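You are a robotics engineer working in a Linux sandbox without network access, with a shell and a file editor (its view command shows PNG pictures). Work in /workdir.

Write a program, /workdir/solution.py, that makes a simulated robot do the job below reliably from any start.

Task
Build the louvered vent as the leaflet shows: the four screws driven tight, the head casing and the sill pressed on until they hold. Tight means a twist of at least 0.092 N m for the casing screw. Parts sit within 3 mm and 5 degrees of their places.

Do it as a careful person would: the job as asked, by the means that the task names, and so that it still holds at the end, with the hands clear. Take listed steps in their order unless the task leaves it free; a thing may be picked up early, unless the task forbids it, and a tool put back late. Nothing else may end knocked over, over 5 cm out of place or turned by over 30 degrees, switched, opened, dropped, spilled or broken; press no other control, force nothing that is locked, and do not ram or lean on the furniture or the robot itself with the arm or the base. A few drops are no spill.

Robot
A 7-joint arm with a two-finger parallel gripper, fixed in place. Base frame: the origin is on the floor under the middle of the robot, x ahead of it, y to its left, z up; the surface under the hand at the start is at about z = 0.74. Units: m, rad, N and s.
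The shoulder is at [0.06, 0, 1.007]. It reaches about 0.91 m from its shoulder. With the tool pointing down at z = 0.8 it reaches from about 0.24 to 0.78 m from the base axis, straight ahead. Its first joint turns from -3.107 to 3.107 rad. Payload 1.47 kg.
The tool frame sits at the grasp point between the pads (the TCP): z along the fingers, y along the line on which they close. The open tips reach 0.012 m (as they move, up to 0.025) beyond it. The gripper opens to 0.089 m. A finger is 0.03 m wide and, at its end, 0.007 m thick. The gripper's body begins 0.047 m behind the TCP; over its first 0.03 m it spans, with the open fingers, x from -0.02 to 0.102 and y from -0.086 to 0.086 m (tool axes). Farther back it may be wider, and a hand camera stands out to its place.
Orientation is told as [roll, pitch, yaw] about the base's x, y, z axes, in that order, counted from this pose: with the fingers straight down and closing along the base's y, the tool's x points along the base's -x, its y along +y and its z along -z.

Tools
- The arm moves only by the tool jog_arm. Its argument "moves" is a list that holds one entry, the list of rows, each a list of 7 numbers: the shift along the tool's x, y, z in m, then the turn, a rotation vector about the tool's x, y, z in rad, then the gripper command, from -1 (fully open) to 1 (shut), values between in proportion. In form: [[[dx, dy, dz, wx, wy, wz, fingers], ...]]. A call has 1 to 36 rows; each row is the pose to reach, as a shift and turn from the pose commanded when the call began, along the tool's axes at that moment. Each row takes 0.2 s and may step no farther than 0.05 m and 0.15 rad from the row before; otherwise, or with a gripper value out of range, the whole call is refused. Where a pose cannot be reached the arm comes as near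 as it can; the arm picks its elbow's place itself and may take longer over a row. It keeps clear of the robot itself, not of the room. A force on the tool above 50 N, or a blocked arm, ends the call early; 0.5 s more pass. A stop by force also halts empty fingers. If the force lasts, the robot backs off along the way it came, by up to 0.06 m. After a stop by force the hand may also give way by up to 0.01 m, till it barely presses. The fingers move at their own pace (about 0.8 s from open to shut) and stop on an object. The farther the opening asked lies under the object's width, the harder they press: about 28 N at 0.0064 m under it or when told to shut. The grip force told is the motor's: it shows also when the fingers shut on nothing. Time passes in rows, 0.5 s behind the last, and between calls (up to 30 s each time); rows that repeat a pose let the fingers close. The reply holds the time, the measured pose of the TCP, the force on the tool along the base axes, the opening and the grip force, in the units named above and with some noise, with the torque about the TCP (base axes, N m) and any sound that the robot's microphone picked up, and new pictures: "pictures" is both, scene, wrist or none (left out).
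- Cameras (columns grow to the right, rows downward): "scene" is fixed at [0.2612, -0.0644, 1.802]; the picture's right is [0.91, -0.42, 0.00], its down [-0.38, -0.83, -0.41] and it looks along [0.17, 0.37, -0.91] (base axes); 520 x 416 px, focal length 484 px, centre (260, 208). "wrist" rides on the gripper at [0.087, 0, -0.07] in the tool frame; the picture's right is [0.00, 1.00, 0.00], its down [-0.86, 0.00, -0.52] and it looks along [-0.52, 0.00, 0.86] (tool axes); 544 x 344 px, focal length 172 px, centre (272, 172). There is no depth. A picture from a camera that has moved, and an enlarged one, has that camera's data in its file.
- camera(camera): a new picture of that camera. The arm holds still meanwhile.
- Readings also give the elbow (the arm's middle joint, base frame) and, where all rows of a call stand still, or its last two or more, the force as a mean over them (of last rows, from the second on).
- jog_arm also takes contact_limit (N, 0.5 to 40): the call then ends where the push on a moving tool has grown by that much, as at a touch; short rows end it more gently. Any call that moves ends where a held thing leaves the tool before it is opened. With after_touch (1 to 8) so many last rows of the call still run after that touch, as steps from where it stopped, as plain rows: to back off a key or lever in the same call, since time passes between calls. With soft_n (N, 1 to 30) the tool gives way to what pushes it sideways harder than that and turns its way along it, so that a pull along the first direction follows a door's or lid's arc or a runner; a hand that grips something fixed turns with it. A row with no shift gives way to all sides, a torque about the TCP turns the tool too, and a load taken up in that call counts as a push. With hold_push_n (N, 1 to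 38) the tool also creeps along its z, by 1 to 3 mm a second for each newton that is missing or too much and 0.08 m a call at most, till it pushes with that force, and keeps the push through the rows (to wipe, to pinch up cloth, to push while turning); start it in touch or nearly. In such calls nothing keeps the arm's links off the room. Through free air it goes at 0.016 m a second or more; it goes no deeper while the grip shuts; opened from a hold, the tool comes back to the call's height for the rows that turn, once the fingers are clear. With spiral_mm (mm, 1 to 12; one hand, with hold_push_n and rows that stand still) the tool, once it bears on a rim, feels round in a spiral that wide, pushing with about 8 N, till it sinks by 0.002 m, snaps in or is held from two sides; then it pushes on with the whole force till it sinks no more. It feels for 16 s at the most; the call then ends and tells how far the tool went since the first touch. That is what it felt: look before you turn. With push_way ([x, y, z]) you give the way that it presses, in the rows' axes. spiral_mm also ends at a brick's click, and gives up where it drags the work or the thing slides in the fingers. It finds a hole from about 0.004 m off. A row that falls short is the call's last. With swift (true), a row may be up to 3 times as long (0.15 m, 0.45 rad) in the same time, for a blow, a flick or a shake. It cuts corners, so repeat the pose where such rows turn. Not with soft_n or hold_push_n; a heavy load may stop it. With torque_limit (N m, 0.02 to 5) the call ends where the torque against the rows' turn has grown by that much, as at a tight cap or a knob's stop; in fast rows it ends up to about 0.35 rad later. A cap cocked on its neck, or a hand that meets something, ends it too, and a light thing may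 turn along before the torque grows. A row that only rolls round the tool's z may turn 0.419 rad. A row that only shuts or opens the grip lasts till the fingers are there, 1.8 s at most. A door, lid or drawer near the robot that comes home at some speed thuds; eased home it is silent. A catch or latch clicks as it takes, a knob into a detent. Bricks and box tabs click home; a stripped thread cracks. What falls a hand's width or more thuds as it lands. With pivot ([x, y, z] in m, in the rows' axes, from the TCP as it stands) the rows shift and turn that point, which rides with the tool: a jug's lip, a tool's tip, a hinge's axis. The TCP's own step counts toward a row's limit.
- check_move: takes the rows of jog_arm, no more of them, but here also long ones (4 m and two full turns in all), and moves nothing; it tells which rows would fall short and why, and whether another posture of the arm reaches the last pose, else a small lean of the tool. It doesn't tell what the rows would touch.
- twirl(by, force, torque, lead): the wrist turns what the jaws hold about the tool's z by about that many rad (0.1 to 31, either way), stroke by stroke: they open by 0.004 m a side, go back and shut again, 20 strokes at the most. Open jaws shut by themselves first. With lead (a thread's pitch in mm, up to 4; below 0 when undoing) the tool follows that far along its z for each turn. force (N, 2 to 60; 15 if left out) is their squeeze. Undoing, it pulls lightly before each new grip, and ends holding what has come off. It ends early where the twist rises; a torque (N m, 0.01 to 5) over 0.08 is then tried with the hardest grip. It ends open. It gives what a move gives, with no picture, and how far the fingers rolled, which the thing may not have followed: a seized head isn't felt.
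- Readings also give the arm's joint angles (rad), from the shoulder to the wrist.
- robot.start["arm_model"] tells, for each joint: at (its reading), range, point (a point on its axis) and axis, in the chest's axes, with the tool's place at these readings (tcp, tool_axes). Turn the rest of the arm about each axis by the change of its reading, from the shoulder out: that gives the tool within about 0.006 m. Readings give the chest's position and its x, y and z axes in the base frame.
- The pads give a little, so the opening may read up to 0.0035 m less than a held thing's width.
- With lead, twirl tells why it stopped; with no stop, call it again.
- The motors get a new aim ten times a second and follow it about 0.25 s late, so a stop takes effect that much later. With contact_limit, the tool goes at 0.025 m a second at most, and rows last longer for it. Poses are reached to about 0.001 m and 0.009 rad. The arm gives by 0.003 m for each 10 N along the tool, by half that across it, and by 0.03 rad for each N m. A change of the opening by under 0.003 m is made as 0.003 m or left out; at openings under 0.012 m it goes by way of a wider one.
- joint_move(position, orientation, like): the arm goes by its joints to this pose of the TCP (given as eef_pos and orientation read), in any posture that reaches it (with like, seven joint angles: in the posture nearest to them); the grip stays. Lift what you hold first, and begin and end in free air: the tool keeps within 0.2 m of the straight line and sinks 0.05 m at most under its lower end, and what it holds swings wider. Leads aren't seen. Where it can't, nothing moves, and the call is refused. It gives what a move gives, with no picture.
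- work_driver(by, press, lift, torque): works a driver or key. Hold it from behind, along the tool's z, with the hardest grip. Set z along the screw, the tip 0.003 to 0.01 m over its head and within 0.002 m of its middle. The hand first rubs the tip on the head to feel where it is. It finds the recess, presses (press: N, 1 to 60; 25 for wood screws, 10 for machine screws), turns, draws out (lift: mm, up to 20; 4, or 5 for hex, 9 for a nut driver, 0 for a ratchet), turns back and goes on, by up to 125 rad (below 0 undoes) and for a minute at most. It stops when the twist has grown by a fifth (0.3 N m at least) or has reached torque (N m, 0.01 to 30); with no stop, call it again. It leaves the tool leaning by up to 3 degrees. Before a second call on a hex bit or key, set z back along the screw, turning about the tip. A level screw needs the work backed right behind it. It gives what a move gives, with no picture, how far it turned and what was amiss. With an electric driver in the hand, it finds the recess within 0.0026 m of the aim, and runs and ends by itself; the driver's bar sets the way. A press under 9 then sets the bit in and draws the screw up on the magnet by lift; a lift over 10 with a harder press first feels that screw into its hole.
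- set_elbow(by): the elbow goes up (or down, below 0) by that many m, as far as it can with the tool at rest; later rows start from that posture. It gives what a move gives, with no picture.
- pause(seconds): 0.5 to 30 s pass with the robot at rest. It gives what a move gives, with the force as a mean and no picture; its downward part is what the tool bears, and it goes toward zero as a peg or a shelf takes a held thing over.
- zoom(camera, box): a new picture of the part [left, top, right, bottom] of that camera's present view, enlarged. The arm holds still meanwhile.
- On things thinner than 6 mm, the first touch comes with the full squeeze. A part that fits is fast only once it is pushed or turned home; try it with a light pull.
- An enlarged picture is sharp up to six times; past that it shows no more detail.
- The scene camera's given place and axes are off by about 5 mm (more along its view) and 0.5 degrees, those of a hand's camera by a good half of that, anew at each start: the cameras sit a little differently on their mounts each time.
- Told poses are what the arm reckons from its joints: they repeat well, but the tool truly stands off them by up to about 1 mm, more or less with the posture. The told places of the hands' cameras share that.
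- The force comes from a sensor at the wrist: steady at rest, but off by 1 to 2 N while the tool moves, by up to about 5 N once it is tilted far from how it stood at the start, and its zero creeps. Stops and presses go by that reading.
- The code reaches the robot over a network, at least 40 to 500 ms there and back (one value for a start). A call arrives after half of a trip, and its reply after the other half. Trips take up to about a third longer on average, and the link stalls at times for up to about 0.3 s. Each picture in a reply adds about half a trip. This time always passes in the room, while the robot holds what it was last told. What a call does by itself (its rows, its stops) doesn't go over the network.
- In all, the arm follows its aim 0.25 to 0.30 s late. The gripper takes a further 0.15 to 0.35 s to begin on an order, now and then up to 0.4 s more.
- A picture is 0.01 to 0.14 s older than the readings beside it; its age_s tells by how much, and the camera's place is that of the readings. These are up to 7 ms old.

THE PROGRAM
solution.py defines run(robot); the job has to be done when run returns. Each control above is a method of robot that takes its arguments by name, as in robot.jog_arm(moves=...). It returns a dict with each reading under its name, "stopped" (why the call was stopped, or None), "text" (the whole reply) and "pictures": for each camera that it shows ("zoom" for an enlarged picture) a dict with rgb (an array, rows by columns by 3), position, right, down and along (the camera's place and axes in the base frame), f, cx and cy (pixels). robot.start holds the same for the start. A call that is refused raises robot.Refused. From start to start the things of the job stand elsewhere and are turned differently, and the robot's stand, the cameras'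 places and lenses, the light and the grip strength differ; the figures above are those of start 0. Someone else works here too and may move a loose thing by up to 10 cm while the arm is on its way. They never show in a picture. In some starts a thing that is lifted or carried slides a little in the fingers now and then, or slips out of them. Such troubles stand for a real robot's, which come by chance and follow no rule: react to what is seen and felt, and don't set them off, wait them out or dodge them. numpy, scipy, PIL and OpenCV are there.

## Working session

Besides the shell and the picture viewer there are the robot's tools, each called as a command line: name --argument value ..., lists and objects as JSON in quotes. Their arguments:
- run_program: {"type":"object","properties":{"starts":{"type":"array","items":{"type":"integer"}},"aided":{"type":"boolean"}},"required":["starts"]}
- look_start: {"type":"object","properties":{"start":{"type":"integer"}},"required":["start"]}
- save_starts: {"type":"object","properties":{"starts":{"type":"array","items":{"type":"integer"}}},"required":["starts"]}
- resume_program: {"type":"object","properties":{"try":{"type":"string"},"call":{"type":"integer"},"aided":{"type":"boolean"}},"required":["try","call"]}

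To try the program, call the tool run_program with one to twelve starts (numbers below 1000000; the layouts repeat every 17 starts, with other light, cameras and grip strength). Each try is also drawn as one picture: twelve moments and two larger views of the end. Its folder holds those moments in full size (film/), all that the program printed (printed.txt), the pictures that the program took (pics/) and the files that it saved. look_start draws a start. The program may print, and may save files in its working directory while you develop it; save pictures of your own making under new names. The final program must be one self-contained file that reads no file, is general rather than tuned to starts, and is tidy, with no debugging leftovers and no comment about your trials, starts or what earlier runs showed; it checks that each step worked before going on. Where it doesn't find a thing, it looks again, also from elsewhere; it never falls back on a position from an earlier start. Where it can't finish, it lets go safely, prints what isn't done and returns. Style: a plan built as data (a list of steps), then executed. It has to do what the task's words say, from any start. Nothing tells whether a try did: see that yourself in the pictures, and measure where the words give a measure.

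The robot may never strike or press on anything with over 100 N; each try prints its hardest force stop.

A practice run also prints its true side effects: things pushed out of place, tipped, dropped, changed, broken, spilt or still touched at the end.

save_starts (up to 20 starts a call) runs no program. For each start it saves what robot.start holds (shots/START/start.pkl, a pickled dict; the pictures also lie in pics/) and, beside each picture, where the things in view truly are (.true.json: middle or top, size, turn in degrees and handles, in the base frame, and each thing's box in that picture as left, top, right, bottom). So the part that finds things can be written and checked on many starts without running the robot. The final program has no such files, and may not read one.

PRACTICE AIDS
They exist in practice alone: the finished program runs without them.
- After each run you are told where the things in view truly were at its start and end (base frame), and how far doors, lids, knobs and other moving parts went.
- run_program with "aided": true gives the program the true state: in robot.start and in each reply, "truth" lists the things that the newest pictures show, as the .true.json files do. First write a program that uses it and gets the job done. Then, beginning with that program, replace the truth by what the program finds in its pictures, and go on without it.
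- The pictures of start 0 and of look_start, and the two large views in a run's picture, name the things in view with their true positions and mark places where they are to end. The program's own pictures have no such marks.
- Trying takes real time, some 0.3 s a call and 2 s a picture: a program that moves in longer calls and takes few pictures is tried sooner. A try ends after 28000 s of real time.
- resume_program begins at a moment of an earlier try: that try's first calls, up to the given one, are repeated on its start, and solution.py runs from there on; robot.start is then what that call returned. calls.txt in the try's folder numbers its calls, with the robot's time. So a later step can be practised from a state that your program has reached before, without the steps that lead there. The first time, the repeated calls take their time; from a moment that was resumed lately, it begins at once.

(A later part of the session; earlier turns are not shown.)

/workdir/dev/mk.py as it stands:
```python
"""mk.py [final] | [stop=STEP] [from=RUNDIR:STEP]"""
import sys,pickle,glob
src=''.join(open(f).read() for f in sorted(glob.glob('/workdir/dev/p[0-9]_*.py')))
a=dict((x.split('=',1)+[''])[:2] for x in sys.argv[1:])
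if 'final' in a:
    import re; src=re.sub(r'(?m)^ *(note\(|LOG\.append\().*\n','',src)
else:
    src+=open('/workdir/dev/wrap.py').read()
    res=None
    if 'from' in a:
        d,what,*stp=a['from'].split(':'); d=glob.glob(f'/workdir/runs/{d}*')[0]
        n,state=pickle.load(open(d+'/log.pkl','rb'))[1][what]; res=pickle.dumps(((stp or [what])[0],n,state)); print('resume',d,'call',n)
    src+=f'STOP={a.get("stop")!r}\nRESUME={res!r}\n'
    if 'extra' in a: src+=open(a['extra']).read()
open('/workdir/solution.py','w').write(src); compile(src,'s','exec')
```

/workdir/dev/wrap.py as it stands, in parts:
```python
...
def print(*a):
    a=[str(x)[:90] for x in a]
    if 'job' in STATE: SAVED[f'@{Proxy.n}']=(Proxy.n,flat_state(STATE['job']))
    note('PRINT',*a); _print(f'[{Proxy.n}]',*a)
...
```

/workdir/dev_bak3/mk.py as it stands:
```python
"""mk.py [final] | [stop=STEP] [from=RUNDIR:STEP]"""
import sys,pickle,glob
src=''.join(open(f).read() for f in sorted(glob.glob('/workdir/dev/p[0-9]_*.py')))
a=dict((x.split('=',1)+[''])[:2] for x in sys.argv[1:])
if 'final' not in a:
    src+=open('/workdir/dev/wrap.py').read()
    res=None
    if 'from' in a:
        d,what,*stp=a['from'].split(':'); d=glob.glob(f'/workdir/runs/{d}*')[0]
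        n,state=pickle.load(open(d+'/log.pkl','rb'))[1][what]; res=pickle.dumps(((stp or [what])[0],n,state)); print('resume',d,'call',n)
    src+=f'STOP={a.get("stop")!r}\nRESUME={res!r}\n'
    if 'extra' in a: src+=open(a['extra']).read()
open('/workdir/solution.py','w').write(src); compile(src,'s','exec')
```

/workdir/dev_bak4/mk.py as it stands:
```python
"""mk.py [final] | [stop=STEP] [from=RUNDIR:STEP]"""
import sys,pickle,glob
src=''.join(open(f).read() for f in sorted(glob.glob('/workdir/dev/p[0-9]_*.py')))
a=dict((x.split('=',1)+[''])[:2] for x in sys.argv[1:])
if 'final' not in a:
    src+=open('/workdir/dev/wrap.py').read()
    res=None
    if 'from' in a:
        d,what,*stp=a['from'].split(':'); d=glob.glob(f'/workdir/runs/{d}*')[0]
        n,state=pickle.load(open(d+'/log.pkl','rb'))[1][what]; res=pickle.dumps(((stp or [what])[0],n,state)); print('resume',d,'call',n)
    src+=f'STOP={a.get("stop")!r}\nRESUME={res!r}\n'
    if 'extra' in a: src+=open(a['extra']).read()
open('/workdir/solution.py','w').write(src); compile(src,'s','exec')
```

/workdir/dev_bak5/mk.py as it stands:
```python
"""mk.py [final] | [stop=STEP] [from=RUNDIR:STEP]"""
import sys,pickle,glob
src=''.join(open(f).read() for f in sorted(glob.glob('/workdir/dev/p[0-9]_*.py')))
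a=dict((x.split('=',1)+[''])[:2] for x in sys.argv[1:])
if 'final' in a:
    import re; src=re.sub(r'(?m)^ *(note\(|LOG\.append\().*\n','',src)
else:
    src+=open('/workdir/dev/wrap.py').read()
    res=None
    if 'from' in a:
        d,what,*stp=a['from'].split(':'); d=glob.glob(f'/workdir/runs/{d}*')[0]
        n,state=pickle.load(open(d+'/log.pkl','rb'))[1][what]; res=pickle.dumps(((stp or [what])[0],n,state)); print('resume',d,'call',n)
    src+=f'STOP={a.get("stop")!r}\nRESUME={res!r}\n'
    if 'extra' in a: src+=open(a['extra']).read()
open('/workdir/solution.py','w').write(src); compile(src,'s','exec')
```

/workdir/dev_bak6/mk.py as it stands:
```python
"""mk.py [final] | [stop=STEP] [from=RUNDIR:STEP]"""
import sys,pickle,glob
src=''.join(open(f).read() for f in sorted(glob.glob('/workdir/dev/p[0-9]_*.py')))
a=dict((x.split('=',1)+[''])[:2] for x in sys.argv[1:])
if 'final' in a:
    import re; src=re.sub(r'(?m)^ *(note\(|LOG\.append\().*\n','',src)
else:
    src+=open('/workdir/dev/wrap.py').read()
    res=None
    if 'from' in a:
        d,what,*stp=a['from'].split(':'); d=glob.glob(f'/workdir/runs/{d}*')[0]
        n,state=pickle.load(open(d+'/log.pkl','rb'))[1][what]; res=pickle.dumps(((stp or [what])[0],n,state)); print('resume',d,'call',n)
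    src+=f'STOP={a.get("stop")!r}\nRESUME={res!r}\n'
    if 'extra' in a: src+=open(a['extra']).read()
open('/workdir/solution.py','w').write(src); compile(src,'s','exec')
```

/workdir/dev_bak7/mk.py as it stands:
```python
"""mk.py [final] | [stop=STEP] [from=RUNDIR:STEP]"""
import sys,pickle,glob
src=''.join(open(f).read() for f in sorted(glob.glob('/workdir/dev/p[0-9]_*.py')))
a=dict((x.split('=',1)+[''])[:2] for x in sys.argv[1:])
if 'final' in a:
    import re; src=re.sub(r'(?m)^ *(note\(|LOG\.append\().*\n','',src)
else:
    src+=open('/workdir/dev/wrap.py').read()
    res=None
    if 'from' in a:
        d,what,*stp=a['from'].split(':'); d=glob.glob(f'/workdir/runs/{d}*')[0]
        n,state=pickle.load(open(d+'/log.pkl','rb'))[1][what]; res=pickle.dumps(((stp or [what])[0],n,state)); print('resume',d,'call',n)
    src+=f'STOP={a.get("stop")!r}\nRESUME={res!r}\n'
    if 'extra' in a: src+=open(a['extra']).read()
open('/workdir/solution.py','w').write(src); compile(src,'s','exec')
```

run_program --starts '[99,100,101,102,103,104,105,106,107,108,109,110]'

```text
start 99: the program ran to its end; ended at 1117 s after 625 calls; force stops 0; side effects: none; picture: runs/087_start99/film.png
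truly, at the start (base frame, m): louver slat middle [0.232, 0.515, 0.774], turned 45.0 degrees; louver slat middle [0.252, 0.535, 0.774], turned 45.0 degrees; louver slat middle [0.272, 0.554, 0.774], turned 45.0 degrees; louver slat middle [0.291, 0.574, 0.774], turned 45.0 degrees; louver slat middle [0.311, 0.594, 0.774], turned 45.0 degrees; louver slat middle [0.331, 0.614, 0.774], turned 45.0 degrees; louver slat middle [0.351, 0.633, 0.774], turned 45.0 degrees; louver slat middle [0.371, 0.653, 0.774], turned 45.0 degrees; louver slat middle [0.39, 0.673, 0.774], turned 45.0 degrees; side casing middle [0.426, 0.254, 0.746], turned -41.0 degrees; side casing middle [0.458, 0.363, 0.746], turned -41.0 degrees; head casing middle [0.659, 0.18, 0.755], turned 154.0 degrees; dark sill middle [0.765, 0.113, 0.753], turned -43.0 degrees; casing screw middle [0.867, -0.005, 0.743], turned -97.0 degrees; casing screw middle [0.661, 0.007, 0.743], turned -91.0 degrees; vent frame middle [0.569, 0.428, 0.769], turned -45.0 degrees
truly, at the end (base frame, m): louver slat middle [0.491, 0.508, 0.767], turned -45.0 degrees; louver slat middle [0.649, 0.349, 0.767], turned -45.0 degrees; louver slat middle [0.629, 0.368, 0.767], turned -45.0 degrees; louver slat middle [0.61, 0.389, 0.767], turned -45.0 degrees; louver slat middle [0.589, 0.408, 0.767], turned -45.0 degrees; louver slat middle [0.57, 0.428, 0.767], turned -45.0 degrees; louver slat middle [0.55, 0.448, 0.767], turned -45.0 degrees; louver slat middle [0.53, 0.468, 0.767], turned -45.0 degrees; louver slat middle [0.51, 0.488, 0.767], turned -45.0 degrees; side casing middle [0.517, 0.376, 0.796], turned -45.0 degrees; side casing middle [0.622, 0.48, 0.796], turned -45.0 degrees; head casing middle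 [0.687, 0.311, 0.805], turned -45.0 degrees; dark sill middle [0.46, 0.538, 0.804], turned -45.0 degrees; vent frame middle [0.57, 0.428, 0.769], turned -45.0 degrees; electric cross screwdriver middle [0.873, 0.306, 0.899], turned -81.0 degrees; vent leaflet middle [0.73, 0.651, 0.873], turned -41.0 degrees
far side casing: the side casing is no longer seen where it was
far side casing: the fingers missed the side casing
The vent is built.

start 100: the program ran to its end; ended at 1063 s after 627 calls; force stops 0; side effects: none; picture: runs/087_start100/film.png
truly, at the start (base frame, m): louver slat middle [0.328, 0.2, 0.774], turned 0.0 degrees; louver slat middle [0.356, 0.2, 0.774], turned 0.0 degrees; louver slat middle [0.384, 0.2, 0.774], turned 0.0 degrees; louver slat middle [0.412, 0.2, 0.774], turned 0.0 degrees; louver slat middle [0.44, 0.2, 0.774], turned 0.0 degrees; louver slat middle [0.468, 0.2, 0.774], turned 0.0 degrees; louver slat middle [0.496, 0.2, 0.774], turned 0.0 degrees; louver slat middle [0.524, 0.2, 0.774], turned 0.0 degrees; louver slat middle [0.552, 0.2, 0.774], turned 0.0 degrees; side casing middle [0.289, -0.032, 0.746], turned -87.0 degrees; side casing middle [0.379, -0.128, 0.746], turned -95.0 degrees; head casing middle [0.363, -0.357, 0.755], turned -79.0 degrees; dark sill middle [0.38, -0.43, 0.753], turned -90.0 degrees; casing screw middle [0.497, -0.524, 0.743], turned -75.0 degrees; vent frame middle [0.505, -0.1, 0.769], turned -90.0 degrees; vent leaflet middle [0.75, -0.08, 0.873], turned -83.0 degrees
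truly, at the end (base frame, m): louver slat middle [0.505, 0.013, 0.767], turned 90.0 degrees; louver slat middle [0.505, -0.211, 0.767], turned 90.0 degrees; louver slat middle [0.505, -0.183, 0.767], turned 90.0 degrees; louver slat middle [0.505, -0.155, 0.767], turned -90.0 degrees; louver slat middle [0.505, -0.127, 0.767], turned -90.0 degrees; louver slat middle [0.505, -0.099, 0.767], turned -90.0 degrees; louver slat middle [0.504, -0.071, 0.767], turned -90.0 degrees; louver slat middle [0.505, -0.043, 0.767], turned -90.0 degrees; louver slat middle [0.505, -0.015, 0.767], turned -90.0 degrees; side casing middle [0.579, -0.099, 0.796], turned 90.0 degrees; side casing middle [0.431, -0.1, 0.796], turned -90.0 degrees; head casing middle [0.505, -0.265, 0.805], turned -90.0 degrees; dark sill middle [0.505, 0.056, 0.804], turned -90.0 degrees; vent frame middle [0.505, -0.1, 0.769], turned -90.0 degrees; vent leaflet middle [0.75, -0.08, 0.873], turned -83.0 degrees; electric cross screwdriver middle [0.586, -0.405, 0.899], turned -54.0 degrees
truly, parts that move: way bar (green end pushed in: it drives in; red: o slides from -5 (shut) to 5 (open) mm: 5 at the start, 5 to 5 on the way, 5 at the end; electric cross screwdriver shaft turns from 0 (shut) to 360 (open) degrees: -19.7 at the start, -7562.3 to -19.7 on the way, -7562.3 at the end
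near side casing: the side casing is no longer seen where it was
The vent is built.

start 101: the program ran to its end; ended at 1472 s after 728 calls; force stops 0; side effects: none; picture: runs/087_start101/film.png
truly, at the start (base frame, m): louver slat middle [0.161, 0.515, 0.774], turned 45.0 degrees; louver slat middle [0.181, 0.535, 0.774], turned 45.0 degrees; louver slat middle [0.201, 0.554, 0.774], turned 45.0 degrees; louver slat middle [0.221, 0.574, 0.774], turned 45.0 degrees; louver slat middle [0.241, 0.594, 0.774], turned 45.0 degrees; louver slat middle [0.26, 0.614, 0.774], turned 45.0 degrees; louver slat middle [0.28, 0.634, 0.774], turned 45.0 degrees; louver slat middle [0.3, 0.653, 0.774], turned 45.0 degrees; louver slat middle [0.32, 0.673, 0.774], turned 45.0 degrees; side casing middle [0.312, 0.304, 0.746], turned -49.0 degrees; side casing middle [0.354, 0.383, 0.746], turned -45.0 degrees; head casing middle [0.582, 0.163, 0.755], turned -44.0 degrees; dark sill middle [0.643, 0.089, 0.753], turned -56.0 degrees; vent frame middle [0.499, 0.428, 0.769], turned -45.0 degrees
truly, at the end (base frame, m): louver slat middle [0.42, 0.508, 0.767], turned -45.0 degrees; louver slat middle [0.578, 0.349, 0.767], turned -45.0 degrees; louver slat middle [0.539, 0.389, 0.767], turned -45.0 degrees; louver slat middle [0.519, 0.409, 0.767], turned -45.0 degrees; louver slat middle [0.499, 0.429, 0.767], turned -45.0 degrees; louver slat middle [0.558, 0.369, 0.767], turned 135.0 degrees; louver slat middle [0.479, 0.448, 0.767], turned -45.0 degrees; louver slat middle [0.459, 0.468, 0.767], turned -45.0 degrees; louver slat middle [0.44, 0.488, 0.767], turned -45.0 degrees; side casing middle [0.447, 0.376, 0.796], turned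 135.0 degrees; side casing middle [0.551, 0.481, 0.796], turned -45.0 degrees; head casing middle [0.616, 0.311, 0.805], turned -45.0 degrees; dark sill middle [0.389, 0.538, 0.804], turned -45.0 degrees; vent frame middle [0.499, 0.428, 0.769], turned -45.0 degrees; vent leaflet middle [0.677, 0.589, 0.873], turned -57.0 degrees; electric cross screwdriver middle [0.804, 0.286, 0.899], turned -84.0 degrees
truly, parts that move: way bar (green end pushed in: it drives in; red: o slides from -5 (shut) to 5 (open) mm: 5 at the start, 5 to 5 on the way, 5 at the end; electric cross screwdriver shaft turns from 0 (shut) to 360 (open) degrees: 0 at the start, -5679.9 to 0 on the way, -5679.8 at the end
slat 4: the slat does not go into its grooves
stand screw 4: the screw does not come to lie where it can be taken
The vent is built.

start 102: the program ran to its end; ended at 1054 s after 586 calls; force stops 0; side effects: none; picture: runs/087_start102/film.png
truly, at the start (base frame, m): louver slat middle [0.126, 0.55, 0.774], turned 45.0 degrees; louver slat middle [0.146, 0.57, 0.774], turned 45.0 degrees; louver slat middle [0.166, 0.59, 0.774], turned 45.0 degrees; louver slat middle [0.185, 0.609, 0.774], turned 45.0 degrees; louver slat middle [0.205, 0.629, 0.774], turned 45.0 degrees; louver slat middle [0.225, 0.649, 0.774], turned 45.0 degrees; louver slat middle [0.245, 0.669, 0.774], turned 45.0 degrees; louver slat middle [0.265, 0.689, 0.774], turned 45.0 degrees; louver slat middle [0.284, 0.708, 0.774], turned 45.0 degrees; side casing middle [0.297, 0.303, 0.746], turned -45.0 degrees; side casing middle [0.331, 0.399, 0.746], turned 135.0 degrees; head casing middle [0.563, 0.205, 0.755], turned -46.0 degrees; dark sill middle [0.608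, 0.11, 0.753], turned 138.0 degrees
truly, at the end (base frame, m): louver slat middle [0.384, 0.543, 0.767], turned -45.0 degrees; louver slat middle [0.543, 0.385, 0.767], turned -45.0 degrees; louver slat middle [0.523, 0.404, 0.767], turned -45.0 degrees; louver slat middle [0.503, 0.424, 0.767], turned -45.0 degrees; louver slat middle [0.483, 0.444, 0.767], turned -45.0 degrees; louver slat middle [0.464, 0.463, 0.767], turned -45.0 degrees; louver slat middle [0.444, 0.483, 0.767], turned -45.0 degrees; louver slat middle [0.424, 0.503, 0.767], turned -45.0 degrees; louver slat middle [0.404, 0.523, 0.767], turned -45.0 degrees; side casing middle [0.412, 0.411, 0.796], turned 135.0 degrees; side casing middle [0.516, 0.515, 0.796], turned 135.0 degrees; head casing middle [0.581, 0.346, 0.805], turned -45.0 degrees; dark sill middle [0.354, 0.574, 0.804], turned 135.0 degrees; vent frame middle [0.464, 0.463, 0.769], turned -45.0 degrees; electric cross screwdriver middle [0.751, 0.34, 0.899], turned -26.0 degrees; vent leaflet middle [0.569, 0.7, 0.873], turned -46.0 degrees
truly, parts that move: way bar (green end pushed in: it drives in; red: o slides from -5 (shut) to 5 (open) mm: 5 at the start, 5 to 5 on the way, 5 at the end; electric cross screwdriver shaft turns from 0 (shut) to 360 (open) degrees: -1862.2 at the start, -7445.1 to -1862.2 on the way, -7445.1 at the end
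The vent is built.

start 103: the program ran to its end; ended at 1018 s after 597 calls; force stops 0; side effects: none; picture: runs/087_start103/film.png
truly, at the start (base frame, m): louver slat middle [0.055, 0.55, 0.774], turned 45.0 degrees; louver slat middle [0.075, 0.57, 0.774], turned 45.0 degrees; louver slat middle [0.095, 0.59, 0.774], turned 45.0 degrees; louver slat middle [0.115, 0.61, 0.774], turned 45.0 degrees; louver slat middle [0.134, 0.629, 0.774], turned 45.0 degrees; louver slat middle [0.154, 0.649, 0.774], turned 45.0 degrees; louver slat middle [0.174, 0.669, 0.774], turned 45.0 degrees; louver slat middle [0.194, 0.689, 0.774], turned 45.0 degrees; louver slat middle [0.214, 0.708, 0.774], turned 45.0 degrees; side casing middle [0.229, 0.303, 0.746], turned -43.0 degrees; side casing middle [0.344, 0.324, 0.746], turned 136.0 degrees; head casing middle [0.478, 0.186, 0.755], turned -44.0 degrees; dark sill middle [0.77, 0.156, 0.753], turned -14.0 degrees; vent frame middle [0.393, 0.463, 0.769], turned -45.0 degrees; electric cross screwdriver middle [0.613, 0.307, 0.899], turned -24.0 degrees; way bar (green end pushed in: it drives in; red: o middle [0.611, 0.303, 0.848], slid to 0.005 (shut -0.005, open 0.005)
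truly, at the end (base frame, m): louver slat middle [0.314, 0.543, 0.767], turned -45.0 degrees; louver slat middle [0.472, 0.384, 0.767], turned -45.0 degrees; louver slat middle [0.452, 0.404, 0.767], turned -45.0 degrees; louver slat middle [0.433, 0.424, 0.767], turned -45.0 degrees; louver slat middle [0.413, 0.444, 0.767], turned -45.0 degrees; louver slat middle [0.393, 0.463, 0.767], turned -45.0 degrees; louver slat middle [0.373, 0.484, 0.767], turned -45.0 degrees; louver slat middle [0.353, 0.503, 0.767], turned -45.0 degrees; louver slat middle [0.334, 0.523, 0.767], turned -45.0 degrees; side casing middle [0.341, 0.411, 0.796], turned 135.0 degrees; side casing middle [0.445, 0.515, 0.796], turned -45.0 degrees; head casing middle [0.51, 0.346, 0.805], turned -45.0 degrees; dark sill middle [0.283, 0.574, 0.804], turned -45.0 degrees; vent frame middle [0.393, 0.463, 0.769], turned -45.0 degrees; electric cross screwdriver middle [0.613, 0.305, 0.899], turned -24.0 degrees; way bar (green end pushed in: it drives in; red: o middle [0.611, 0.301, 0.848], slid to 0.005 (shut -0.005, open 0.005)
truly, parts that move: way bar (green end pushed in: it drives in; red: o slides from -5 (shut) to 5 (open) mm: 5 at the start, 5 to 5 on the way, 5 at the end; electric cross screwdriver shaft turns from 0 (shut) to 360 (open) degrees: -0.1 at the start, -7531 to -0.1 on the way, -7531 at the end
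near side casing: the side casing is no longer seen where it was
The vent is built.

start 104: the program ran to its end; ended at 1279 s after 668 calls; force stops 0; side effects: none; picture: runs/087_start104/film.png
truly, at the start (base frame, m): louver slat middle [0.197, 0.479, 0.774], turned 45.0 degrees; louver slat middle [0.216, 0.499, 0.774], turned 45.0 degrees; louver slat middle [0.236, 0.519, 0.774], turned 45.0 degrees; louver slat middle [0.256, 0.539, 0.774], turned 45.0 degrees; louver slat middle [0.276, 0.559, 0.774], turned 45.0 degrees; louver slat middle [0.296, 0.578, 0.774], turned 45.0 degrees; louver slat middle [0.315, 0.598, 0.774], turned 45.0 degrees; louver slat middle [0.335, 0.618, 0.774], turned 45.0 degrees; louver slat middle [0.355, 0.638, 0.774], turned 45.0 degrees; side casing middle [0.376, 0.235, 0.746], turned -45.0 degrees; side casing middle [0.365, 0.328, 0.746], turned -50.0 degrees; head casing middle [0.704, 0.172, 0.755], turned -45.0 degrees; dark sill middle [0.744, 0.078, 0.753], turned -50.0 degrees; casing screw middle [0.625, 0.033, 0.743], turned 158.0 degrees; casing screw middle [0.512, 0.176, 0.743], turned -58.0 degrees; vent frame middle [0.534, 0.392, 0.769], turned -45.0 degrees
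truly, at the end (base frame, m): louver slat middle [0.455, 0.472, 0.767], turned -45.0 degrees; louver slat middle [0.614, 0.314, 0.767], turned -45.0 degrees; louver slat middle [0.594, 0.334, 0.767], turned -45.0 degrees; louver slat middle [0.574, 0.353, 0.767], turned -45.0 degrees; louver slat middle [0.554, 0.373, 0.767], turned -45.0 degrees; louver slat middle [0.535, 0.393, 0.767], turned -45.0 degrees; louver slat middle [0.515, 0.413, 0.767], turned -45.0 degrees; louver slat middle [0.495, 0.432, 0.767], turned -45.0 degrees; louver slat middle [0.475, 0.452, 0.767], turned -45.0 degrees; side casing middle [0.587, 0.445, 0.796], turned 135.0 degrees; side casing middle [0.482, 0.34, 0.796], turned 135.0 degrees; head casing middle [0.651, 0.276, 0.805], turned -45.0 degrees; dark sill middle [0.424, 0.503, 0.804], turned -45.0 degrees; vent frame middle [0.535, 0.393, 0.769], turned -45.0 degrees; vent leaflet middle [0.633, 0.612, 0.873], turned -43.0 degrees; electric cross screwdriver middle [0.85, 0.287, 0.899], turned -21.0 degrees
truly, parts that move: way bar (green end pushed in: it drives in; red: o slides from -5 (shut) to 5 (open) mm: 5 at the start, 5 to 5 on the way, 5 at the end
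The vent is built.

start 105: the program ran to its end; ended at 1114 s after 605 calls; force stops 0; side effects: none; picture: runs/087_start105/film.png
truly, at the start (base frame, m): louver slat middle [0.197, 0.409, 0.774], turned 45.0 degrees; louver slat middle [0.216, 0.428, 0.774], turned 45.0 degrees; louver slat middle [0.236, 0.448, 0.774], turned 45.0 degrees; louver slat middle [0.256, 0.468, 0.774], turned 45.0 degrees; louver slat middle [0.276, 0.488, 0.774], turned 45.0 degrees; louver slat middle [0.296, 0.508, 0.774], turned 45.0 degrees; louver slat middle [0.315, 0.527, 0.774], turned 45.0 degrees; louver slat middle [0.335, 0.547, 0.774], turned 45.0 degrees; louver slat middle [0.355, 0.567, 0.774], turned 45.0 degrees; side casing middle [0.298, 0.242, 0.746], turned -41.0 degrees; side casing middle [0.408, 0.248, 0.746], turned -44.0 degrees; head casing middle [0.598, 0.069, 0.755], turned -34.0 degrees; dark sill middle [0.7, 0.01, 0.753], turned -43.0 degrees; casing screw middle [0.879, -0.081, 0.743], turned 13.0 degrees; casing screw middle [0.808, -0.049, 0.743], turned -38.0 degrees; vent frame middle [0.534, 0.322, 0.769], turned -45.0 degrees
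truly, at the end (base frame, m): louver slat middle [0.455, 0.402, 0.767], turned -45.0 degrees; louver slat middle [0.613, 0.243, 0.767], turned -45.0 degrees; louver slat middle [0.593, 0.262, 0.767], turned -45.0 degrees; louver slat middle [0.574, 0.283, 0.767], turned -45.0 degrees; louver slat middle [0.554, 0.302, 0.767], turned -45.0 degrees; louver slat middle [0.534, 0.322, 0.767], turned -45.0 degrees; louver slat middle [0.515, 0.342, 0.767], turned -45.0 degrees; louver slat middle [0.495, 0.362, 0.767], turned -45.0 degrees; louver slat middle [0.475, 0.382, 0.767], turned -45.0 degrees; side casing middle [0.482, 0.27, 0.796], turned -45.0 degrees; side casing middle [0.587, 0.374, 0.796], turned 135.0 degrees; head casing middle [0.651, 0.205, 0.805], turned -45.0 degrees; dark sill middle [0.424, 0.432, 0.804], turned -45.0 degrees; vent frame middle [0.534, 0.322, 0.769], turned -45.0 degrees; vent leaflet middle [0.654, 0.519, 0.873], turned -50.0 degrees; electric cross screwdriver middle [0.797, 0.174, 0.899], turned -49.0 degrees
truly, parts that move: way bar (green end pushed in: it drives in; red: o slides from -5 (shut) to 5 (open) mm: 5 at the start, 5 to 5 on the way, 5 at the end
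far side casing: the fingers missed the side casing
The vent is built.

start 106: the program ran to its end; ended at 1208 s after 596 calls; force stops 0; side effects: none; picture: runs/087_start106/film.png
truly, at the start (base frame, m): louver slat middle [0.126, 0.409, 0.774], turned 45.0 degrees; louver slat middle [0.146, 0.428, 0.774], turned 45.0 degrees; louver slat middle [0.166, 0.448, 0.774], turned 45.0 degrees; louver slat middle [0.185, 0.468, 0.774], turned 45.0 degrees; louver slat middle [0.205, 0.488, 0.774], turned 45.0 degrees; louver slat middle [0.225, 0.508, 0.774], turned 45.0 degrees; louver slat middle [0.245, 0.527, 0.774], turned 45.0 degrees; louver slat middle [0.265, 0.547, 0.774], turned 45.0 degrees; louver slat middle [0.284, 0.567, 0.774], turned 45.0 degrees; side casing middle [0.31, 0.173, 0.746], turned -39.0 degrees; side casing middle [0.379, 0.218, 0.746], turned -45.0 degrees; head casing middle [0.54, 0.049, 0.755], turned 116.0 degrees; dark sill middle [0.633, -0.005, 0.753], turned -37.0 degrees; casing screw middle [0.539, -0.103, 0.743], turned -86.0 degrees; vent frame middle [0.463, 0.322, 0.769], turned -45.0 degrees; electric cross screwdriver middle [0.676, 0.179, 0.899], turned -44.0 degrees
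truly, at the end (base frame, m): louver slat middle [0.384, 0.402, 0.767], turned 135.0 degrees; louver slat middle [0.542, 0.244, 0.767], turned -45.0 degrees; louver slat middle [0.523, 0.263, 0.767], turned -45.0 degrees; louver slat middle [0.502, 0.283, 0.767], turned -45.0 degrees; louver slat middle [0.483, 0.303, 0.767], turned -45.0 degrees; louver slat middle [0.463, 0.323, 0.767], turned -45.0 degrees; louver slat middle [0.443, 0.342, 0.767], turned -45.0 degrees; louver slat middle [0.424, 0.362, 0.767], turned -45.0 degrees; louver slat middle [0.404, 0.382, 0.767], turned -45.0 degrees; side casing middle [0.411, 0.271, 0.796], turned -45.0 degrees; side casing middle [0.516, 0.375, 0.796], turned -45.0 degrees; head casing middle [0.54, 0.049, 0.755], turned 116.0 degrees; dark sill middle [0.633, -0.005, 0.753], turned -37.0 degrees; casing screw middle [0.78, 0.068, 0.743], turned 156.0 degrees; casing screw middle [0.441, 0.449, 0.803], turned -24.0 degrees; electric cross screwdriver middle [0.676, 0.179, 0.899], turned -44.0 degrees
truly, parts that move: way bar (green end pushed in: it drives in; red: o slides from -5 (shut) to 5 (open) mm: 5 at the start, 5 to 5 on the way, 5 at the end
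stand screw 4: the screw does not come to lie where it can be taken
stand screw 4: no way to take or shift the screw
stand screw 4: no way to take or shift the screw
stand screw 4: no way to take or shift the screw
stand screw 4: no way to take or shift the screw
stand screw 4: no way to take or shift the screw
stand screw 4: no way to take or shift the screw
stand screw 4: no way to take or shift the screw
Not done: stand screw 4, drive screw 1, drive screw 2, drive screw 3, drive screw 4, put the driver back, sill, head casing, stand clear

start 107: the program ran to its end; ended at 1158 s after 570 calls; force stops 0; side effects: none; picture: runs/087_start107/film.png
truly, at the start (base frame, m): louver slat middle [0.161, 0.444, 0.774], turned 45.0 degrees; louver slat middle [0.181, 0.464, 0.774], turned 45.0 degrees; louver slat middle [0.201, 0.484, 0.774], turned 45.0 degrees; louver slat middle [0.221, 0.503, 0.774], turned 45.0 degrees; louver slat middle [0.241, 0.523, 0.774], turned 45.0 degrees; louver slat middle [0.26, 0.543, 0.774], turned 45.0 degrees; louver slat middle [0.28, 0.563, 0.774], turned 45.0 degrees; louver slat middle [0.3, 0.583, 0.774], turned 45.0 degrees; louver slat middle [0.32, 0.602, 0.774], turned 45.0 degrees; side casing middle [0.328, 0.215, 0.746], turned -47.0 degrees; side casing middle [0.345, 0.295, 0.746], turned -48.0 degrees; head casing middle [0.591, 0.105, 0.755], turned -45.0 degrees; dark sill middle [0.695, 0.054, 0.753], turned -45.0 degrees
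truly, at the end (base frame, m): louver slat middle [0.42, 0.437, 0.767], turned -45.0 degrees; louver slat middle [0.577, 0.278, 0.767], turned -45.0 degrees; louver slat middle [0.558, 0.298, 0.767], turned -45.0 degrees; louver slat middle [0.539, 0.318, 0.767], turned -45.0 degrees; louver slat middle [0.519, 0.338, 0.767], turned -45.0 degrees; louver slat middle [0.498, 0.357, 0.767], turned -45.0 degrees; louver slat middle [0.479, 0.378, 0.767], turned -45.0 degrees; louver slat middle [0.459, 0.397, 0.767], turned -45.0 degrees; louver slat middle [0.439, 0.417, 0.767], turned -45.0 degrees; side casing middle [0.447, 0.305, 0.796], turned -45.0 degrees; side casing middle [0.551, 0.41, 0.796], turned 135.0 degrees; head casing middle [0.616, 0.241, 0.805], turned -45.0 degrees; dark sill middle [0.389, 0.468, 0.804], turned -45.0 degrees; vent frame middle [0.499, 0.358, 0.769], turned -45.0 degrees; vent leaflet middle [0.619, 0.549, 0.873], turned -41.0 degrees; electric cross screwdriver middle [0.784, 0.245, 0.899], turned -46.0 degrees
truly, parts that move: way bar (green end pushed in: it drives in; red: o slides from -5 (shut) to 5 (open) mm: 5 at the start, 5 to 5 on the way, 5 at the end; electric cross screwdriver shaft turns from 0 (shut) to 360 (open) degrees: 0.1 at the start, -7437.4 to 0.1 on the way, -7437.4 at the end
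stand screw 1: the screw is no longer seen where it was
The vent is built.

start 108: the program ran to its end; ended at 967 s after 572 calls; force stops 0; side effects: none; picture: runs/087_start108/film.png
truly, at the start (base frame, m): louver slat middle [0.091, 0.515, 0.774], turned 45.0 degrees; louver slat middle [0.11, 0.535, 0.774], turned 45.0 degrees; louver slat middle [0.13, 0.554, 0.774], turned 45.0 degrees; louver slat middle [0.15, 0.574, 0.774], turned 45.0 degrees; louver slat middle [0.17, 0.594, 0.774], turned 45.0 degrees; louver slat middle [0.19, 0.614, 0.774], turned 45.0 degrees; louver slat middle [0.209, 0.634, 0.774], turned 45.0 degrees; louver slat middle [0.229, 0.653, 0.774], turned 45.0 degrees; louver slat middle [0.249, 0.673, 0.774], turned 45.0 degrees; side casing middle [0.197, 0.334, 0.746], turned -47.0 degrees; side casing middle [0.365, 0.277, 0.746], turned -50.0 degrees; head casing middle [0.54, 0.151, 0.755], turned -43.0 degrees; dark sill middle [0.56, 0.09, 0.753], turned -46.0 degrees; casing screw middle [0.732, 0.144, 0.743], turned -61.0 degrees; casing screw middle [0.736, 0.049, 0.743], turned -173.0 degrees; casing screw middle [0.624, -0.048, 0.743], turned -136.0 degrees
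truly, at the end (base frame, m): louver slat middle [0.348, 0.507, 0.767], turned -45.0 degrees; louver slat middle [0.507, 0.349, 0.767], turned -45.0 degrees; louver slat middle [0.488, 0.369, 0.767], turned -45.0 degrees; louver slat middle [0.468, 0.389, 0.767], turned -45.0 degrees; louver slat middle [0.448, 0.408, 0.767], turned -45.0 degrees; louver slat middle [0.428, 0.428, 0.767], turned -45.0 degrees; louver slat middle [0.408, 0.448, 0.767], turned -45.0 degrees; louver slat middle [0.388, 0.468, 0.767], turned -45.0 degrees; louver slat middle [0.369, 0.488, 0.767], turned -45.0 degrees; side casing middle [0.48, 0.48, 0.796], turned 135.0 degrees; side casing middle [0.376, 0.376, 0.796], turned -45.0 degrees; head casing middle [0.545, 0.311, 0.805], turned -45.0 degrees; dark sill middle [0.318, 0.538, 0.804], turned -45.0 degrees; vent frame middle [0.428, 0.428, 0.769], turned -45.0 degrees; electric cross screwdriver middle [0.708, 0.296, 0.899], turned -23.0 degrees; vent leaflet middle [0.576, 0.615, 0.873], turned -35.0 degrees
The vent is built.

start 109: the program ran to its end; ended at 1173 s after 601 calls; force stops 0; side effects: none; picture: runs/087_start109/film.png
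truly, at the start (base frame, m): louver slat middle [0.126, 0.409, 0.774], turned 45.0 degrees; louver slat middle [0.146, 0.428, 0.774], turned 45.0 degrees; louver slat middle [0.166, 0.448, 0.774], turned 45.0 degrees; louver slat middle [0.185, 0.468, 0.774], turned 45.0 degrees; louver slat middle [0.205, 0.488, 0.774], turned 45.0 degrees; louver slat middle [0.225, 0.508, 0.774], turned 45.0 degrees; louver slat middle [0.245, 0.527, 0.774], turned 45.0 degrees; louver slat middle [0.265, 0.547, 0.774], turned 45.0 degrees; louver slat middle [0.284, 0.567, 0.774], turned 45.0 degrees; side casing middle [0.306, 0.164, 0.746], turned -45.0 degrees; side casing middle [0.34, 0.254, 0.746], turned -48.0 degrees; head casing middle [0.555, 0.053, 0.755], turned -45.0 degrees; dark sill middle [0.654, 0.06, 0.753], turned -47.0 degrees; vent frame middle [0.463, 0.322, 0.769], turned -45.0 degrees
truly, at the end (base frame, m): louver slat middle [0.385, 0.401, 0.767], turned 135.0 degrees; louver slat middle [0.543, 0.243, 0.767], turned -45.0 degrees; louver slat middle [0.523, 0.262, 0.767], turned -45.0 degrees; louver slat middle [0.503, 0.282, 0.767], turned -45.0 degrees; louver slat middle [0.484, 0.302, 0.767], turned -45.0 degrees; louver slat middle [0.464, 0.322, 0.767], turned -45.0 degrees; louver slat middle [0.444, 0.342, 0.767], turned -45.0 degrees; louver slat middle [0.424, 0.361, 0.767], turned -45.0 degrees; louver slat middle [0.404, 0.381, 0.767], turned -45.0 degrees; side casing middle [0.412, 0.269, 0.796], turned -45.0 degrees; side casing middle [0.516, 0.374, 0.796], turned 135.0 degrees; head casing middle [0.581, 0.205, 0.805], turned -45.0 degrees; dark sill middle [0.354, 0.432, 0.804], turned -45.0 degrees; vent frame middle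 [0.464, 0.322, 0.769], turned -45.0 degrees; electric cross screwdriver middle [0.774, 0.225, 0.899], turned -35.0 degrees; way bar (green end pushed in: it drives in; red: o middle [0.771, 0.223, 0.848], slid to 0.005 (shut -0.005, open 0.005)
truly, parts that move: way bar (green end pushed in: it drives in; red: o slides from -5 (shut) to 5 (open) mm: 5 at the start, 5 to 5 on the way, 5 at the end; electric cross screwdriver shaft turns from 0 (shut) to 360 (open) degrees: 0 at the start, -7551.6 to 0 on the way, -7551.6 at the end
stand screw 1: the fingers missed the screw
The vent is built.

start 110: the program ran to its end; ended at 1114 s after 615 calls; force stops 0; side effects: none; picture: runs/087_start110/film.png
truly, at the start (base frame, m): louver slat middle [0.428, 0.45, 0.774], turned 0.0 degrees; louver slat middle [0.456, 0.45, 0.774], turned 0.0 degrees; louver slat middle [0.484, 0.45, 0.774], turned 0.0 degrees; louver slat middle [0.512, 0.45, 0.774], turned 0.0 degrees; louver slat middle [0.54, 0.45, 0.774], turned 0.0 degrees; louver slat middle [0.568, 0.45, 0.774], turned 0.0 degrees; louver slat middle [0.596, 0.45, 0.774], turned 0.0 degrees; louver slat middle [0.624, 0.45, 0.774], turned 0.0 degrees; louver slat middle [0.652, 0.45, 0.774], turned 0.0 degrees; side casing middle [0.366, 0.27, 0.746], turned 92.0 degrees; side casing middle [0.45, 0.17, 0.746], turned -99.0 degrees; head casing middle [0.515, -0.089, 0.755], turned -100.0 degrees; dark sill middle [0.381, -0.256, 0.753], turned 11.0 degrees; casing screw middle [0.461, -0.223, 0.743], turned 162.0 degrees; casing screw middle [0.411, -0.003, 0.743], turned 147.0 degrees; casing screw middle [0.656, -0.347, 0.743], turned 16.0 degrees
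truly, at the end (base frame, m): louver slat middle [0.606, 0.262, 0.767], turned -90.0 degrees; louver slat middle [0.606, 0.038, 0.767], turned -90.0 degrees; louver slat middle [0.605, 0.066, 0.767], turned -90.0 degrees; louver slat middle [0.605, 0.094, 0.767], turned -90.0 degrees; louver slat middle [0.605, 0.122, 0.767], turned -90.0 degrees; louver slat middle [0.606, 0.15, 0.767], turned -90.0 degrees; louver slat middle [0.605, 0.178, 0.767], turned -90.0 degrees; louver slat middle [0.605, 0.206, 0.767], turned -90.0 degrees; louver slat middle [0.605, 0.234, 0.767], turned -90.0 degrees; side casing middle [0.68, 0.15, 0.796], turned 90.0 degrees; side casing middle [0.532, 0.149, 0.796], turned 90.0 degrees; head casing middle [0.606, -0.016, 0.805], turned -90.0 degrees; dark sill middle [0.606, 0.306, 0.804], turned 90.0 degrees; vent frame middle [0.606, 0.15, 0.769], turned -90.0 degrees; electric cross screwdriver middle [0.761, -0.163, 0.899], turned -123.0 degrees; vent leaflet middle [0.885, 0.19, 0.873], turned -83.0 degrees
truly, parts that move: way bar (green end pushed in: it drives in; red: o slides from -5 (shut) to 5 (open) mm: 5 at the start, 5 to 5 on the way, 5 at the end; electric cross screwdriver shaft turns from 0 (shut) to 360 (open) degrees: 0.1 at the start, -7525.2 to 0.1 on the way, -7525.1 at the end
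stand screw 3: the fingers missed the screw
The vent is built.
```

View /workdir/runs/087_start106/film.png

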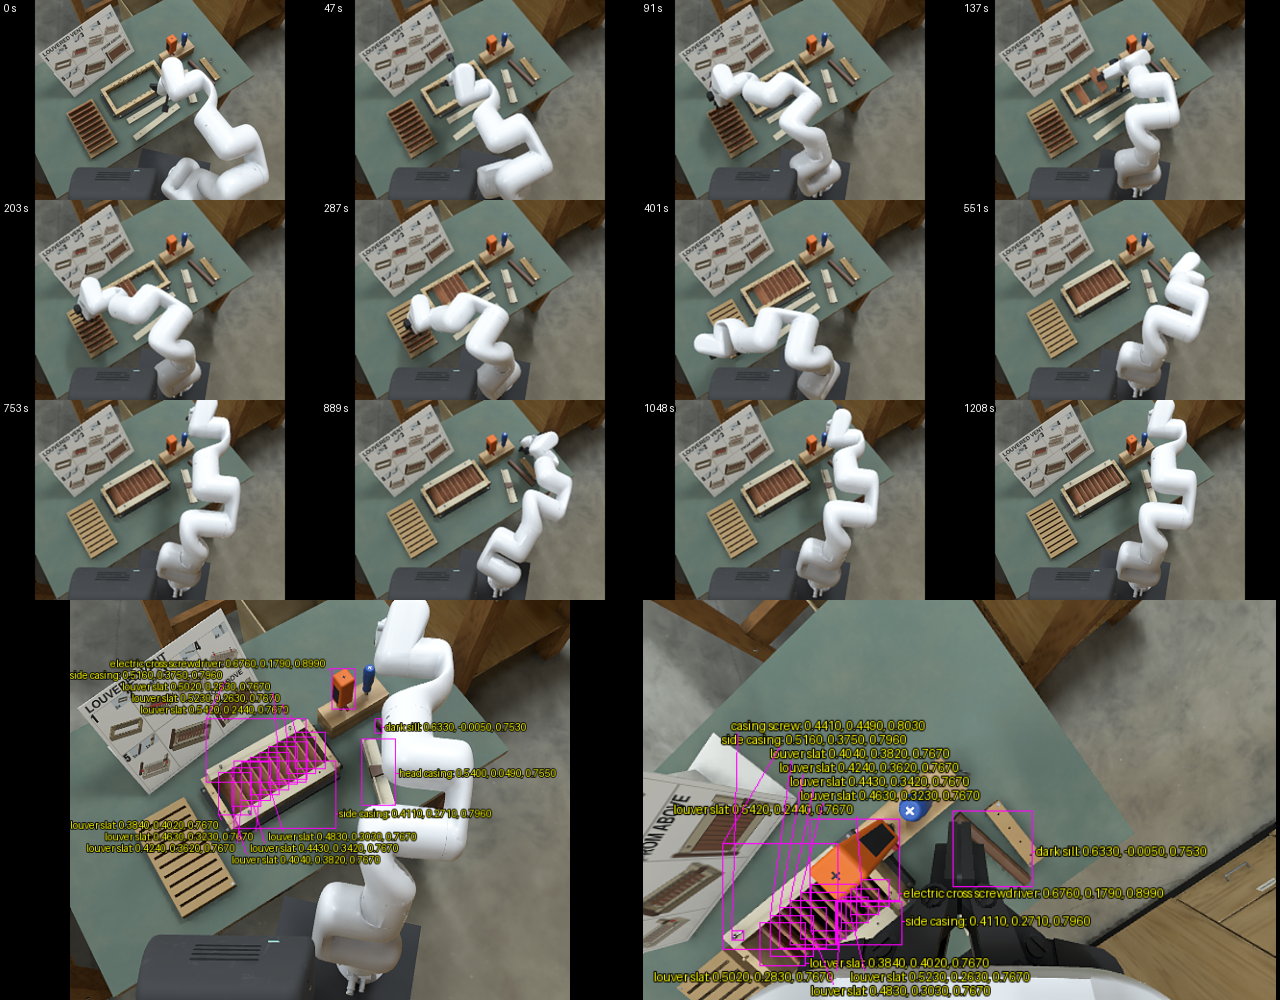

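```bash
cd /workdir/runs; cp /workdir/solution.py /workdir/final_087.py; ls 087_start106; ls 087_start106/pics | tail -30; tail -5 087_start106/calls.txt | cut -c1-250; for d in 087_start*; do echo $d $(grep -c click $d/calls.txt) $(grep -c snap $d/calls.txt); done
```

```text
calls.txt
film
film.png
pics
printed.txt
solution.py
631_zoom.json
631_zoom.png
632_zoom.json
632_zoom.png
633_zoom.json
633_zoom.png
637_zoom.json
637_zoom.png
638_zoom.json
638_zoom.png
640_zoom.json
640_zoom.png
641_zoom.json
641_zoom.png
642_zoom.json
642_zoom.png
643_zoom.json
643_zoom.png
644_zoom.json
644_zoom.png
645_zoom.json
645_zoom.png
646_zoom.json
646_zoom.png
648_zoom.json
648_zoom.png
649_zoom.json
649_zoom.png
650_zoom.json
650_zoom.png
592 1189.5 s zoom
593 1190.2 s zoom
594 1190.7 s zoom
595 1206.8 s jog_arm
596 1208.0 s jog_arm
087_start100 0 0
087_start101 0 0
087_start102 0 0
087_start103 0 0
087_start104 0 0
087_start105 0 0
087_start106 0 0
087_start107 0 0
087_start108 0 0
087_start109 0 0
087_start110 0 0
087_start99 0 0
```

```bash
cd /workdir/runs/087_start106; python3 - <<'E'
import glob,cv2,numpy as np
fs=sorted(glob.glob('pics/*_zoom.png'),key=lambda f:int(f.split('/')[1].split('_')[0]))
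print([f[5:8] for f in fs[-130:]])
E
cat printed.txt | head -3; awk '{print $1,$2,$4}' calls.txt | sed -n '385,500p' | tr '\n' ';'
```

```text
['391', '404', '406', '408', '409', '410', '413', '426', '428', '429', '431', '432', '433', '434', '435', '436', '437', '439', '441', '444', '445', '446', '447', '448', '449', '450', '452', '453', '454', '462', '463', '464', '473', '474', '475', '484', '485', '487', '495', '496', '497', '507', '508', '509', '517', '518', '519', '528', '529', '530', '533', '534', '535', '539', '540', '541', '542', '543', '544', '545', '547', '548', '549', '552', '554', '556', '557', '558', '559', '560', '561', '562', '564', '566', '567', '568', '569', '570', '571', '572', '575', '576', '577', '580', '581', '582', '583', '584', '585', '586', '588', '590', '591', '592', '595', '597', '599', '600', '601', '611', '613', '614', '615', '616', '617', '618', '619', '621', '623', '624', '625', '626', '627', '628', '629', '631', '632', '633', '637', '638', '640', '641', '642', '643', '644', '645', '646', '648', '649', '650']
stand screw 4: the screw does not come to lie where it can be taken
stand screw 4: no way to take or shift the screw
stand screw 4: no way to take or shift the screw
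385 740.3 zoom;386 741.0 zoom;387 741.7 zoom;388 742.4 zoom;389 743.1 zoom;390 743.9 zoom;391 746.2 jog_arm;392 746.5 zoom;393 748.9 jog_arm;394 749.2 zoom;395 753.2 jog_arm;396 753.5 zoom;397 754.1 zoom;398 754.9 zoom;399 755.6 zoom;400 756.3 zoom;401 757.0 zoom;402 757.8 zoom;403 760.3 jog_arm;404 760.6 zoom;405 761.3 zoom;406 761.8 zoom;407 773.2 jog_arm;408 777.4 jog_arm;409 779.9 jog_arm;410 780.9 jog_arm;411 783.6 jog_arm;412 785.3 jog_arm;413 788.1 jog_arm;414 788.3 zoom;415 789.0 zoom;416 789.5 zoom;417 799.8 jog_arm;418 803.6 jog_arm;419 806.4 jog_arm;420 807.3 jog_arm;421 809.6 jog_arm;422 810.6 jog_arm;423 814.5 jog_arm;424 814.8 zoom;425 815.5 zoom;426 816.0 zoom;427 823.2 jog_arm;428 827.4 jog_arm;429 829.0 jog_arm;430 831.9 jog_arm;431 833.6 jog_arm;432 836.4 jog_arm;433 837.5 jog_arm;434 841.4 jog_arm;435 841.7 zoom;436 842.4 zoom;437 842.9 zoom;438 851.4 jog_arm;439 854.4 jog_arm;440 857.4 jog_arm;441 859.1 jog_arm;442 863.0 jog_arm;443 864.1 jog_arm;444 866.5 jog_arm;445 866.7 zoom;446 867.4 zoom;447 867.9 zoom;448 880.6 jog_arm;449 882.9 jog_arm;450 885.6 jog_arm;451 886.5 jog_arm;452 889.3 jog_arm;453 890.4 jog_arm;454 892.0 jog_arm;455 894.2 jog_arm;456 894.4 zoom;457 895.1 zoom;458 895.6 zoom;459 909.4 jog_arm;460 912.3 jog_arm;461 915.4 jog_arm;462 917.2 jog_arm;463 919.9 jog_arm;464 921.6 jog_arm;465 924.0 jog_arm;466 924.3 zoom;467 925.0 zoom;468 925.5 zoom;469 940.8 jog_arm;470 944.4 jog_arm;471 946.8 jog_arm;472 947.7 jog_arm;473 950.5 jog_arm;474 952.2 jog_arm;475 955.9 jog_arm;476 956.1 zoom;477 956.9 zoom;478 957.3 zoom;479 973.6 jog_arm;480 975.9 jog_arm;481 976.2 zoom;482 976.9 zoom;483 977.4 zoom;484 993.2 jog_arm;485 996.5 jog_arm;486 996.8 zoom;487 997.5 zoom;488 998.2 zoom;489 998.9 zoom;490 999.6 zoom;491 1000.3 zoom;492 1001.1 zoom;493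 1004.9 jog_arm;494 1005.1 zoom;495 1005.8 zoom;496 1006.3 zoom;497 1022.8 jog_arm;498 1025.2 jog_arm;499 1025.4 zoom;500 1027.8 jog_arm;
```

```bash
cd /workdir/dev; python3 mk.py "stop=drive screw 1"
```

```text
(no output)
```

run_program --starts '[106,101]'

```text
start 106: the program ran to its end; ended at 934 s after 475 calls; force stops 0; side effects: none; picture: runs/088_start106/film.png
truly, at the start (base frame, m): louver slat middle [0.126, 0.409, 0.774], turned 45.0 degrees; louver slat middle [0.146, 0.428, 0.774], turned 45.0 degrees; louver slat middle [0.166, 0.448, 0.774], turned 45.0 degrees; louver slat middle [0.185, 0.468, 0.774], turned 45.0 degrees; louver slat middle [0.205, 0.488, 0.774], turned 45.0 degrees; louver slat middle [0.225, 0.508, 0.774], turned 45.0 degrees; louver slat middle [0.245, 0.527, 0.774], turned 45.0 degrees; louver slat middle [0.265, 0.547, 0.774], turned 45.0 degrees; louver slat middle [0.284, 0.567, 0.774], turned 45.0 degrees; side casing middle [0.31, 0.173, 0.746], turned -39.0 degrees; side casing middle [0.379, 0.218, 0.746], turned -45.0 degrees; head casing middle [0.54, 0.049, 0.755], turned 116.0 degrees; dark sill middle [0.633, -0.005, 0.753], turned -37.0 degrees; casing screw middle [0.539, -0.103, 0.743], turned -86.0 degrees; vent frame middle [0.463, 0.322, 0.769], turned -45.0 degrees; electric cross screwdriver middle [0.676, 0.179, 0.899], turned -44.0 degrees
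truly, at the end (base frame, m): louver slat middle [0.384, 0.402, 0.767], turned 135.0 degrees; louver slat middle [0.543, 0.244, 0.767], turned -45.0 degrees; louver slat middle [0.522, 0.263, 0.767], turned -45.0 degrees; louver slat middle [0.503, 0.284, 0.767], turned -45.0 degrees; louver slat middle [0.483, 0.303, 0.767], turned -45.0 degrees; louver slat middle [0.463, 0.322, 0.767], turned -45.0 degrees; louver slat middle [0.444, 0.343, 0.767], turned -45.0 degrees; louver slat middle [0.424, 0.363, 0.767], turned -45.0 degrees; louver slat middle [0.404, 0.382, 0.767], turned -45.0 degrees; side casing middle [0.411, 0.27, 0.796], turned -45.0 degrees; side casing middle [0.516, 0.375, 0.796], turned 135.0 degrees; head casing middle [0.54, 0.049, 0.755], turned 116.0 degrees; dark sill middle [0.633, -0.005, 0.753], turned -37.0 degrees; casing screw middle [0.485, 0.196, 0.803], turned 40.0 degrees; casing screw middle [0.337, 0.344, 0.803], turned 31.0 degrees; casing screw middle [0.441, 0.449, 0.803], turned -25.0 degrees
truly, parts that move: way bar (green end pushed in: it drives in; red: o slides from -5 (shut) to 5 (open) mm: 5 at the start, 5 to 5 on the way, 5 at the end
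[452] stand screw 4: the screw does not come to lie where it can be taken
[475] exit

start 101: the program ran to its end; ended at 1454 s after 722 calls; force stops 0; side effects: none; picture: runs/088_start101/film.png
truly, at the start (base frame, m): louver slat middle [0.161, 0.515, 0.774], turned 45.0 degrees; louver slat middle [0.181, 0.535, 0.774], turned 45.0 degrees; louver slat middle [0.201, 0.554, 0.774], turned 45.0 degrees; louver slat middle [0.221, 0.574, 0.774], turned 45.0 degrees; louver slat middle [0.241, 0.594, 0.774], turned 45.0 degrees; louver slat middle [0.26, 0.614, 0.774], turned 45.0 degrees; louver slat middle [0.28, 0.634, 0.774], turned 45.0 degrees; louver slat middle [0.3, 0.653, 0.774], turned 45.0 degrees; louver slat middle [0.32, 0.673, 0.774], turned 45.0 degrees; side casing middle [0.312, 0.304, 0.746], turned -49.0 degrees; side casing middle [0.354, 0.383, 0.746], turned -45.0 degrees; head casing middle [0.582, 0.163, 0.755], turned -44.0 degrees; dark sill middle [0.643, 0.089, 0.753], turned -56.0 degrees; vent frame middle [0.499, 0.428, 0.769], turned -45.0 degrees
truly, at the end (base frame, m): louver slat middle [0.419, 0.507, 0.767], turned -45.0 degrees; louver slat middle [0.578, 0.349, 0.767], turned -45.0 degrees; louver slat middle [0.558, 0.369, 0.767], turned -45.0 degrees; louver slat middle [0.538, 0.389, 0.767], turned -45.0 degrees; louver slat middle [0.519, 0.408, 0.767], turned -45.0 degrees; louver slat middle [0.498, 0.428, 0.767], turned -45.0 degrees; louver slat middle [0.479, 0.448, 0.767], turned -45.0 degrees; louver slat middle [0.459, 0.468, 0.767], turned -45.0 degrees; louver slat middle [0.439, 0.487, 0.767], turned -45.0 degrees; side casing middle [0.446, 0.376, 0.796], turned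 135.0 degrees; side casing middle [0.551, 0.48, 0.796], turned 135.0 degrees; head casing middle [0.582, 0.163, 0.755], turned -44.0 degrees; dark sill middle [0.643, 0.089, 0.753], turned -56.0 degrees; casing screw middle [0.477, 0.554, 0.803], turned -75.0 degrees; casing screw middle [0.372, 0.45, 0.803], turned -131.0 degrees; casing screw middle [0.625, 0.406, 0.803], turned 122.0 degrees
truly, parts that move: way bar (green end pushed in: it drives in; red: o slides from -5 (shut) to 5 (open) mm: 5 at the start, 5 to 5 on the way, 5 at the end
[261] near side casing: the side casing slipped out of the fingers
[289] near side casing: the fingers missed the side casing
[311] near side casing: the fingers missed the side casing
[332] near side casing: the fingers missed the side casing
[422] stand screw 1: the fingers missed the screw
[501] stand screw 1: the screw does not go into its hole
[567] stand screw 1: the screw does not go into its hole
[722] exit
```

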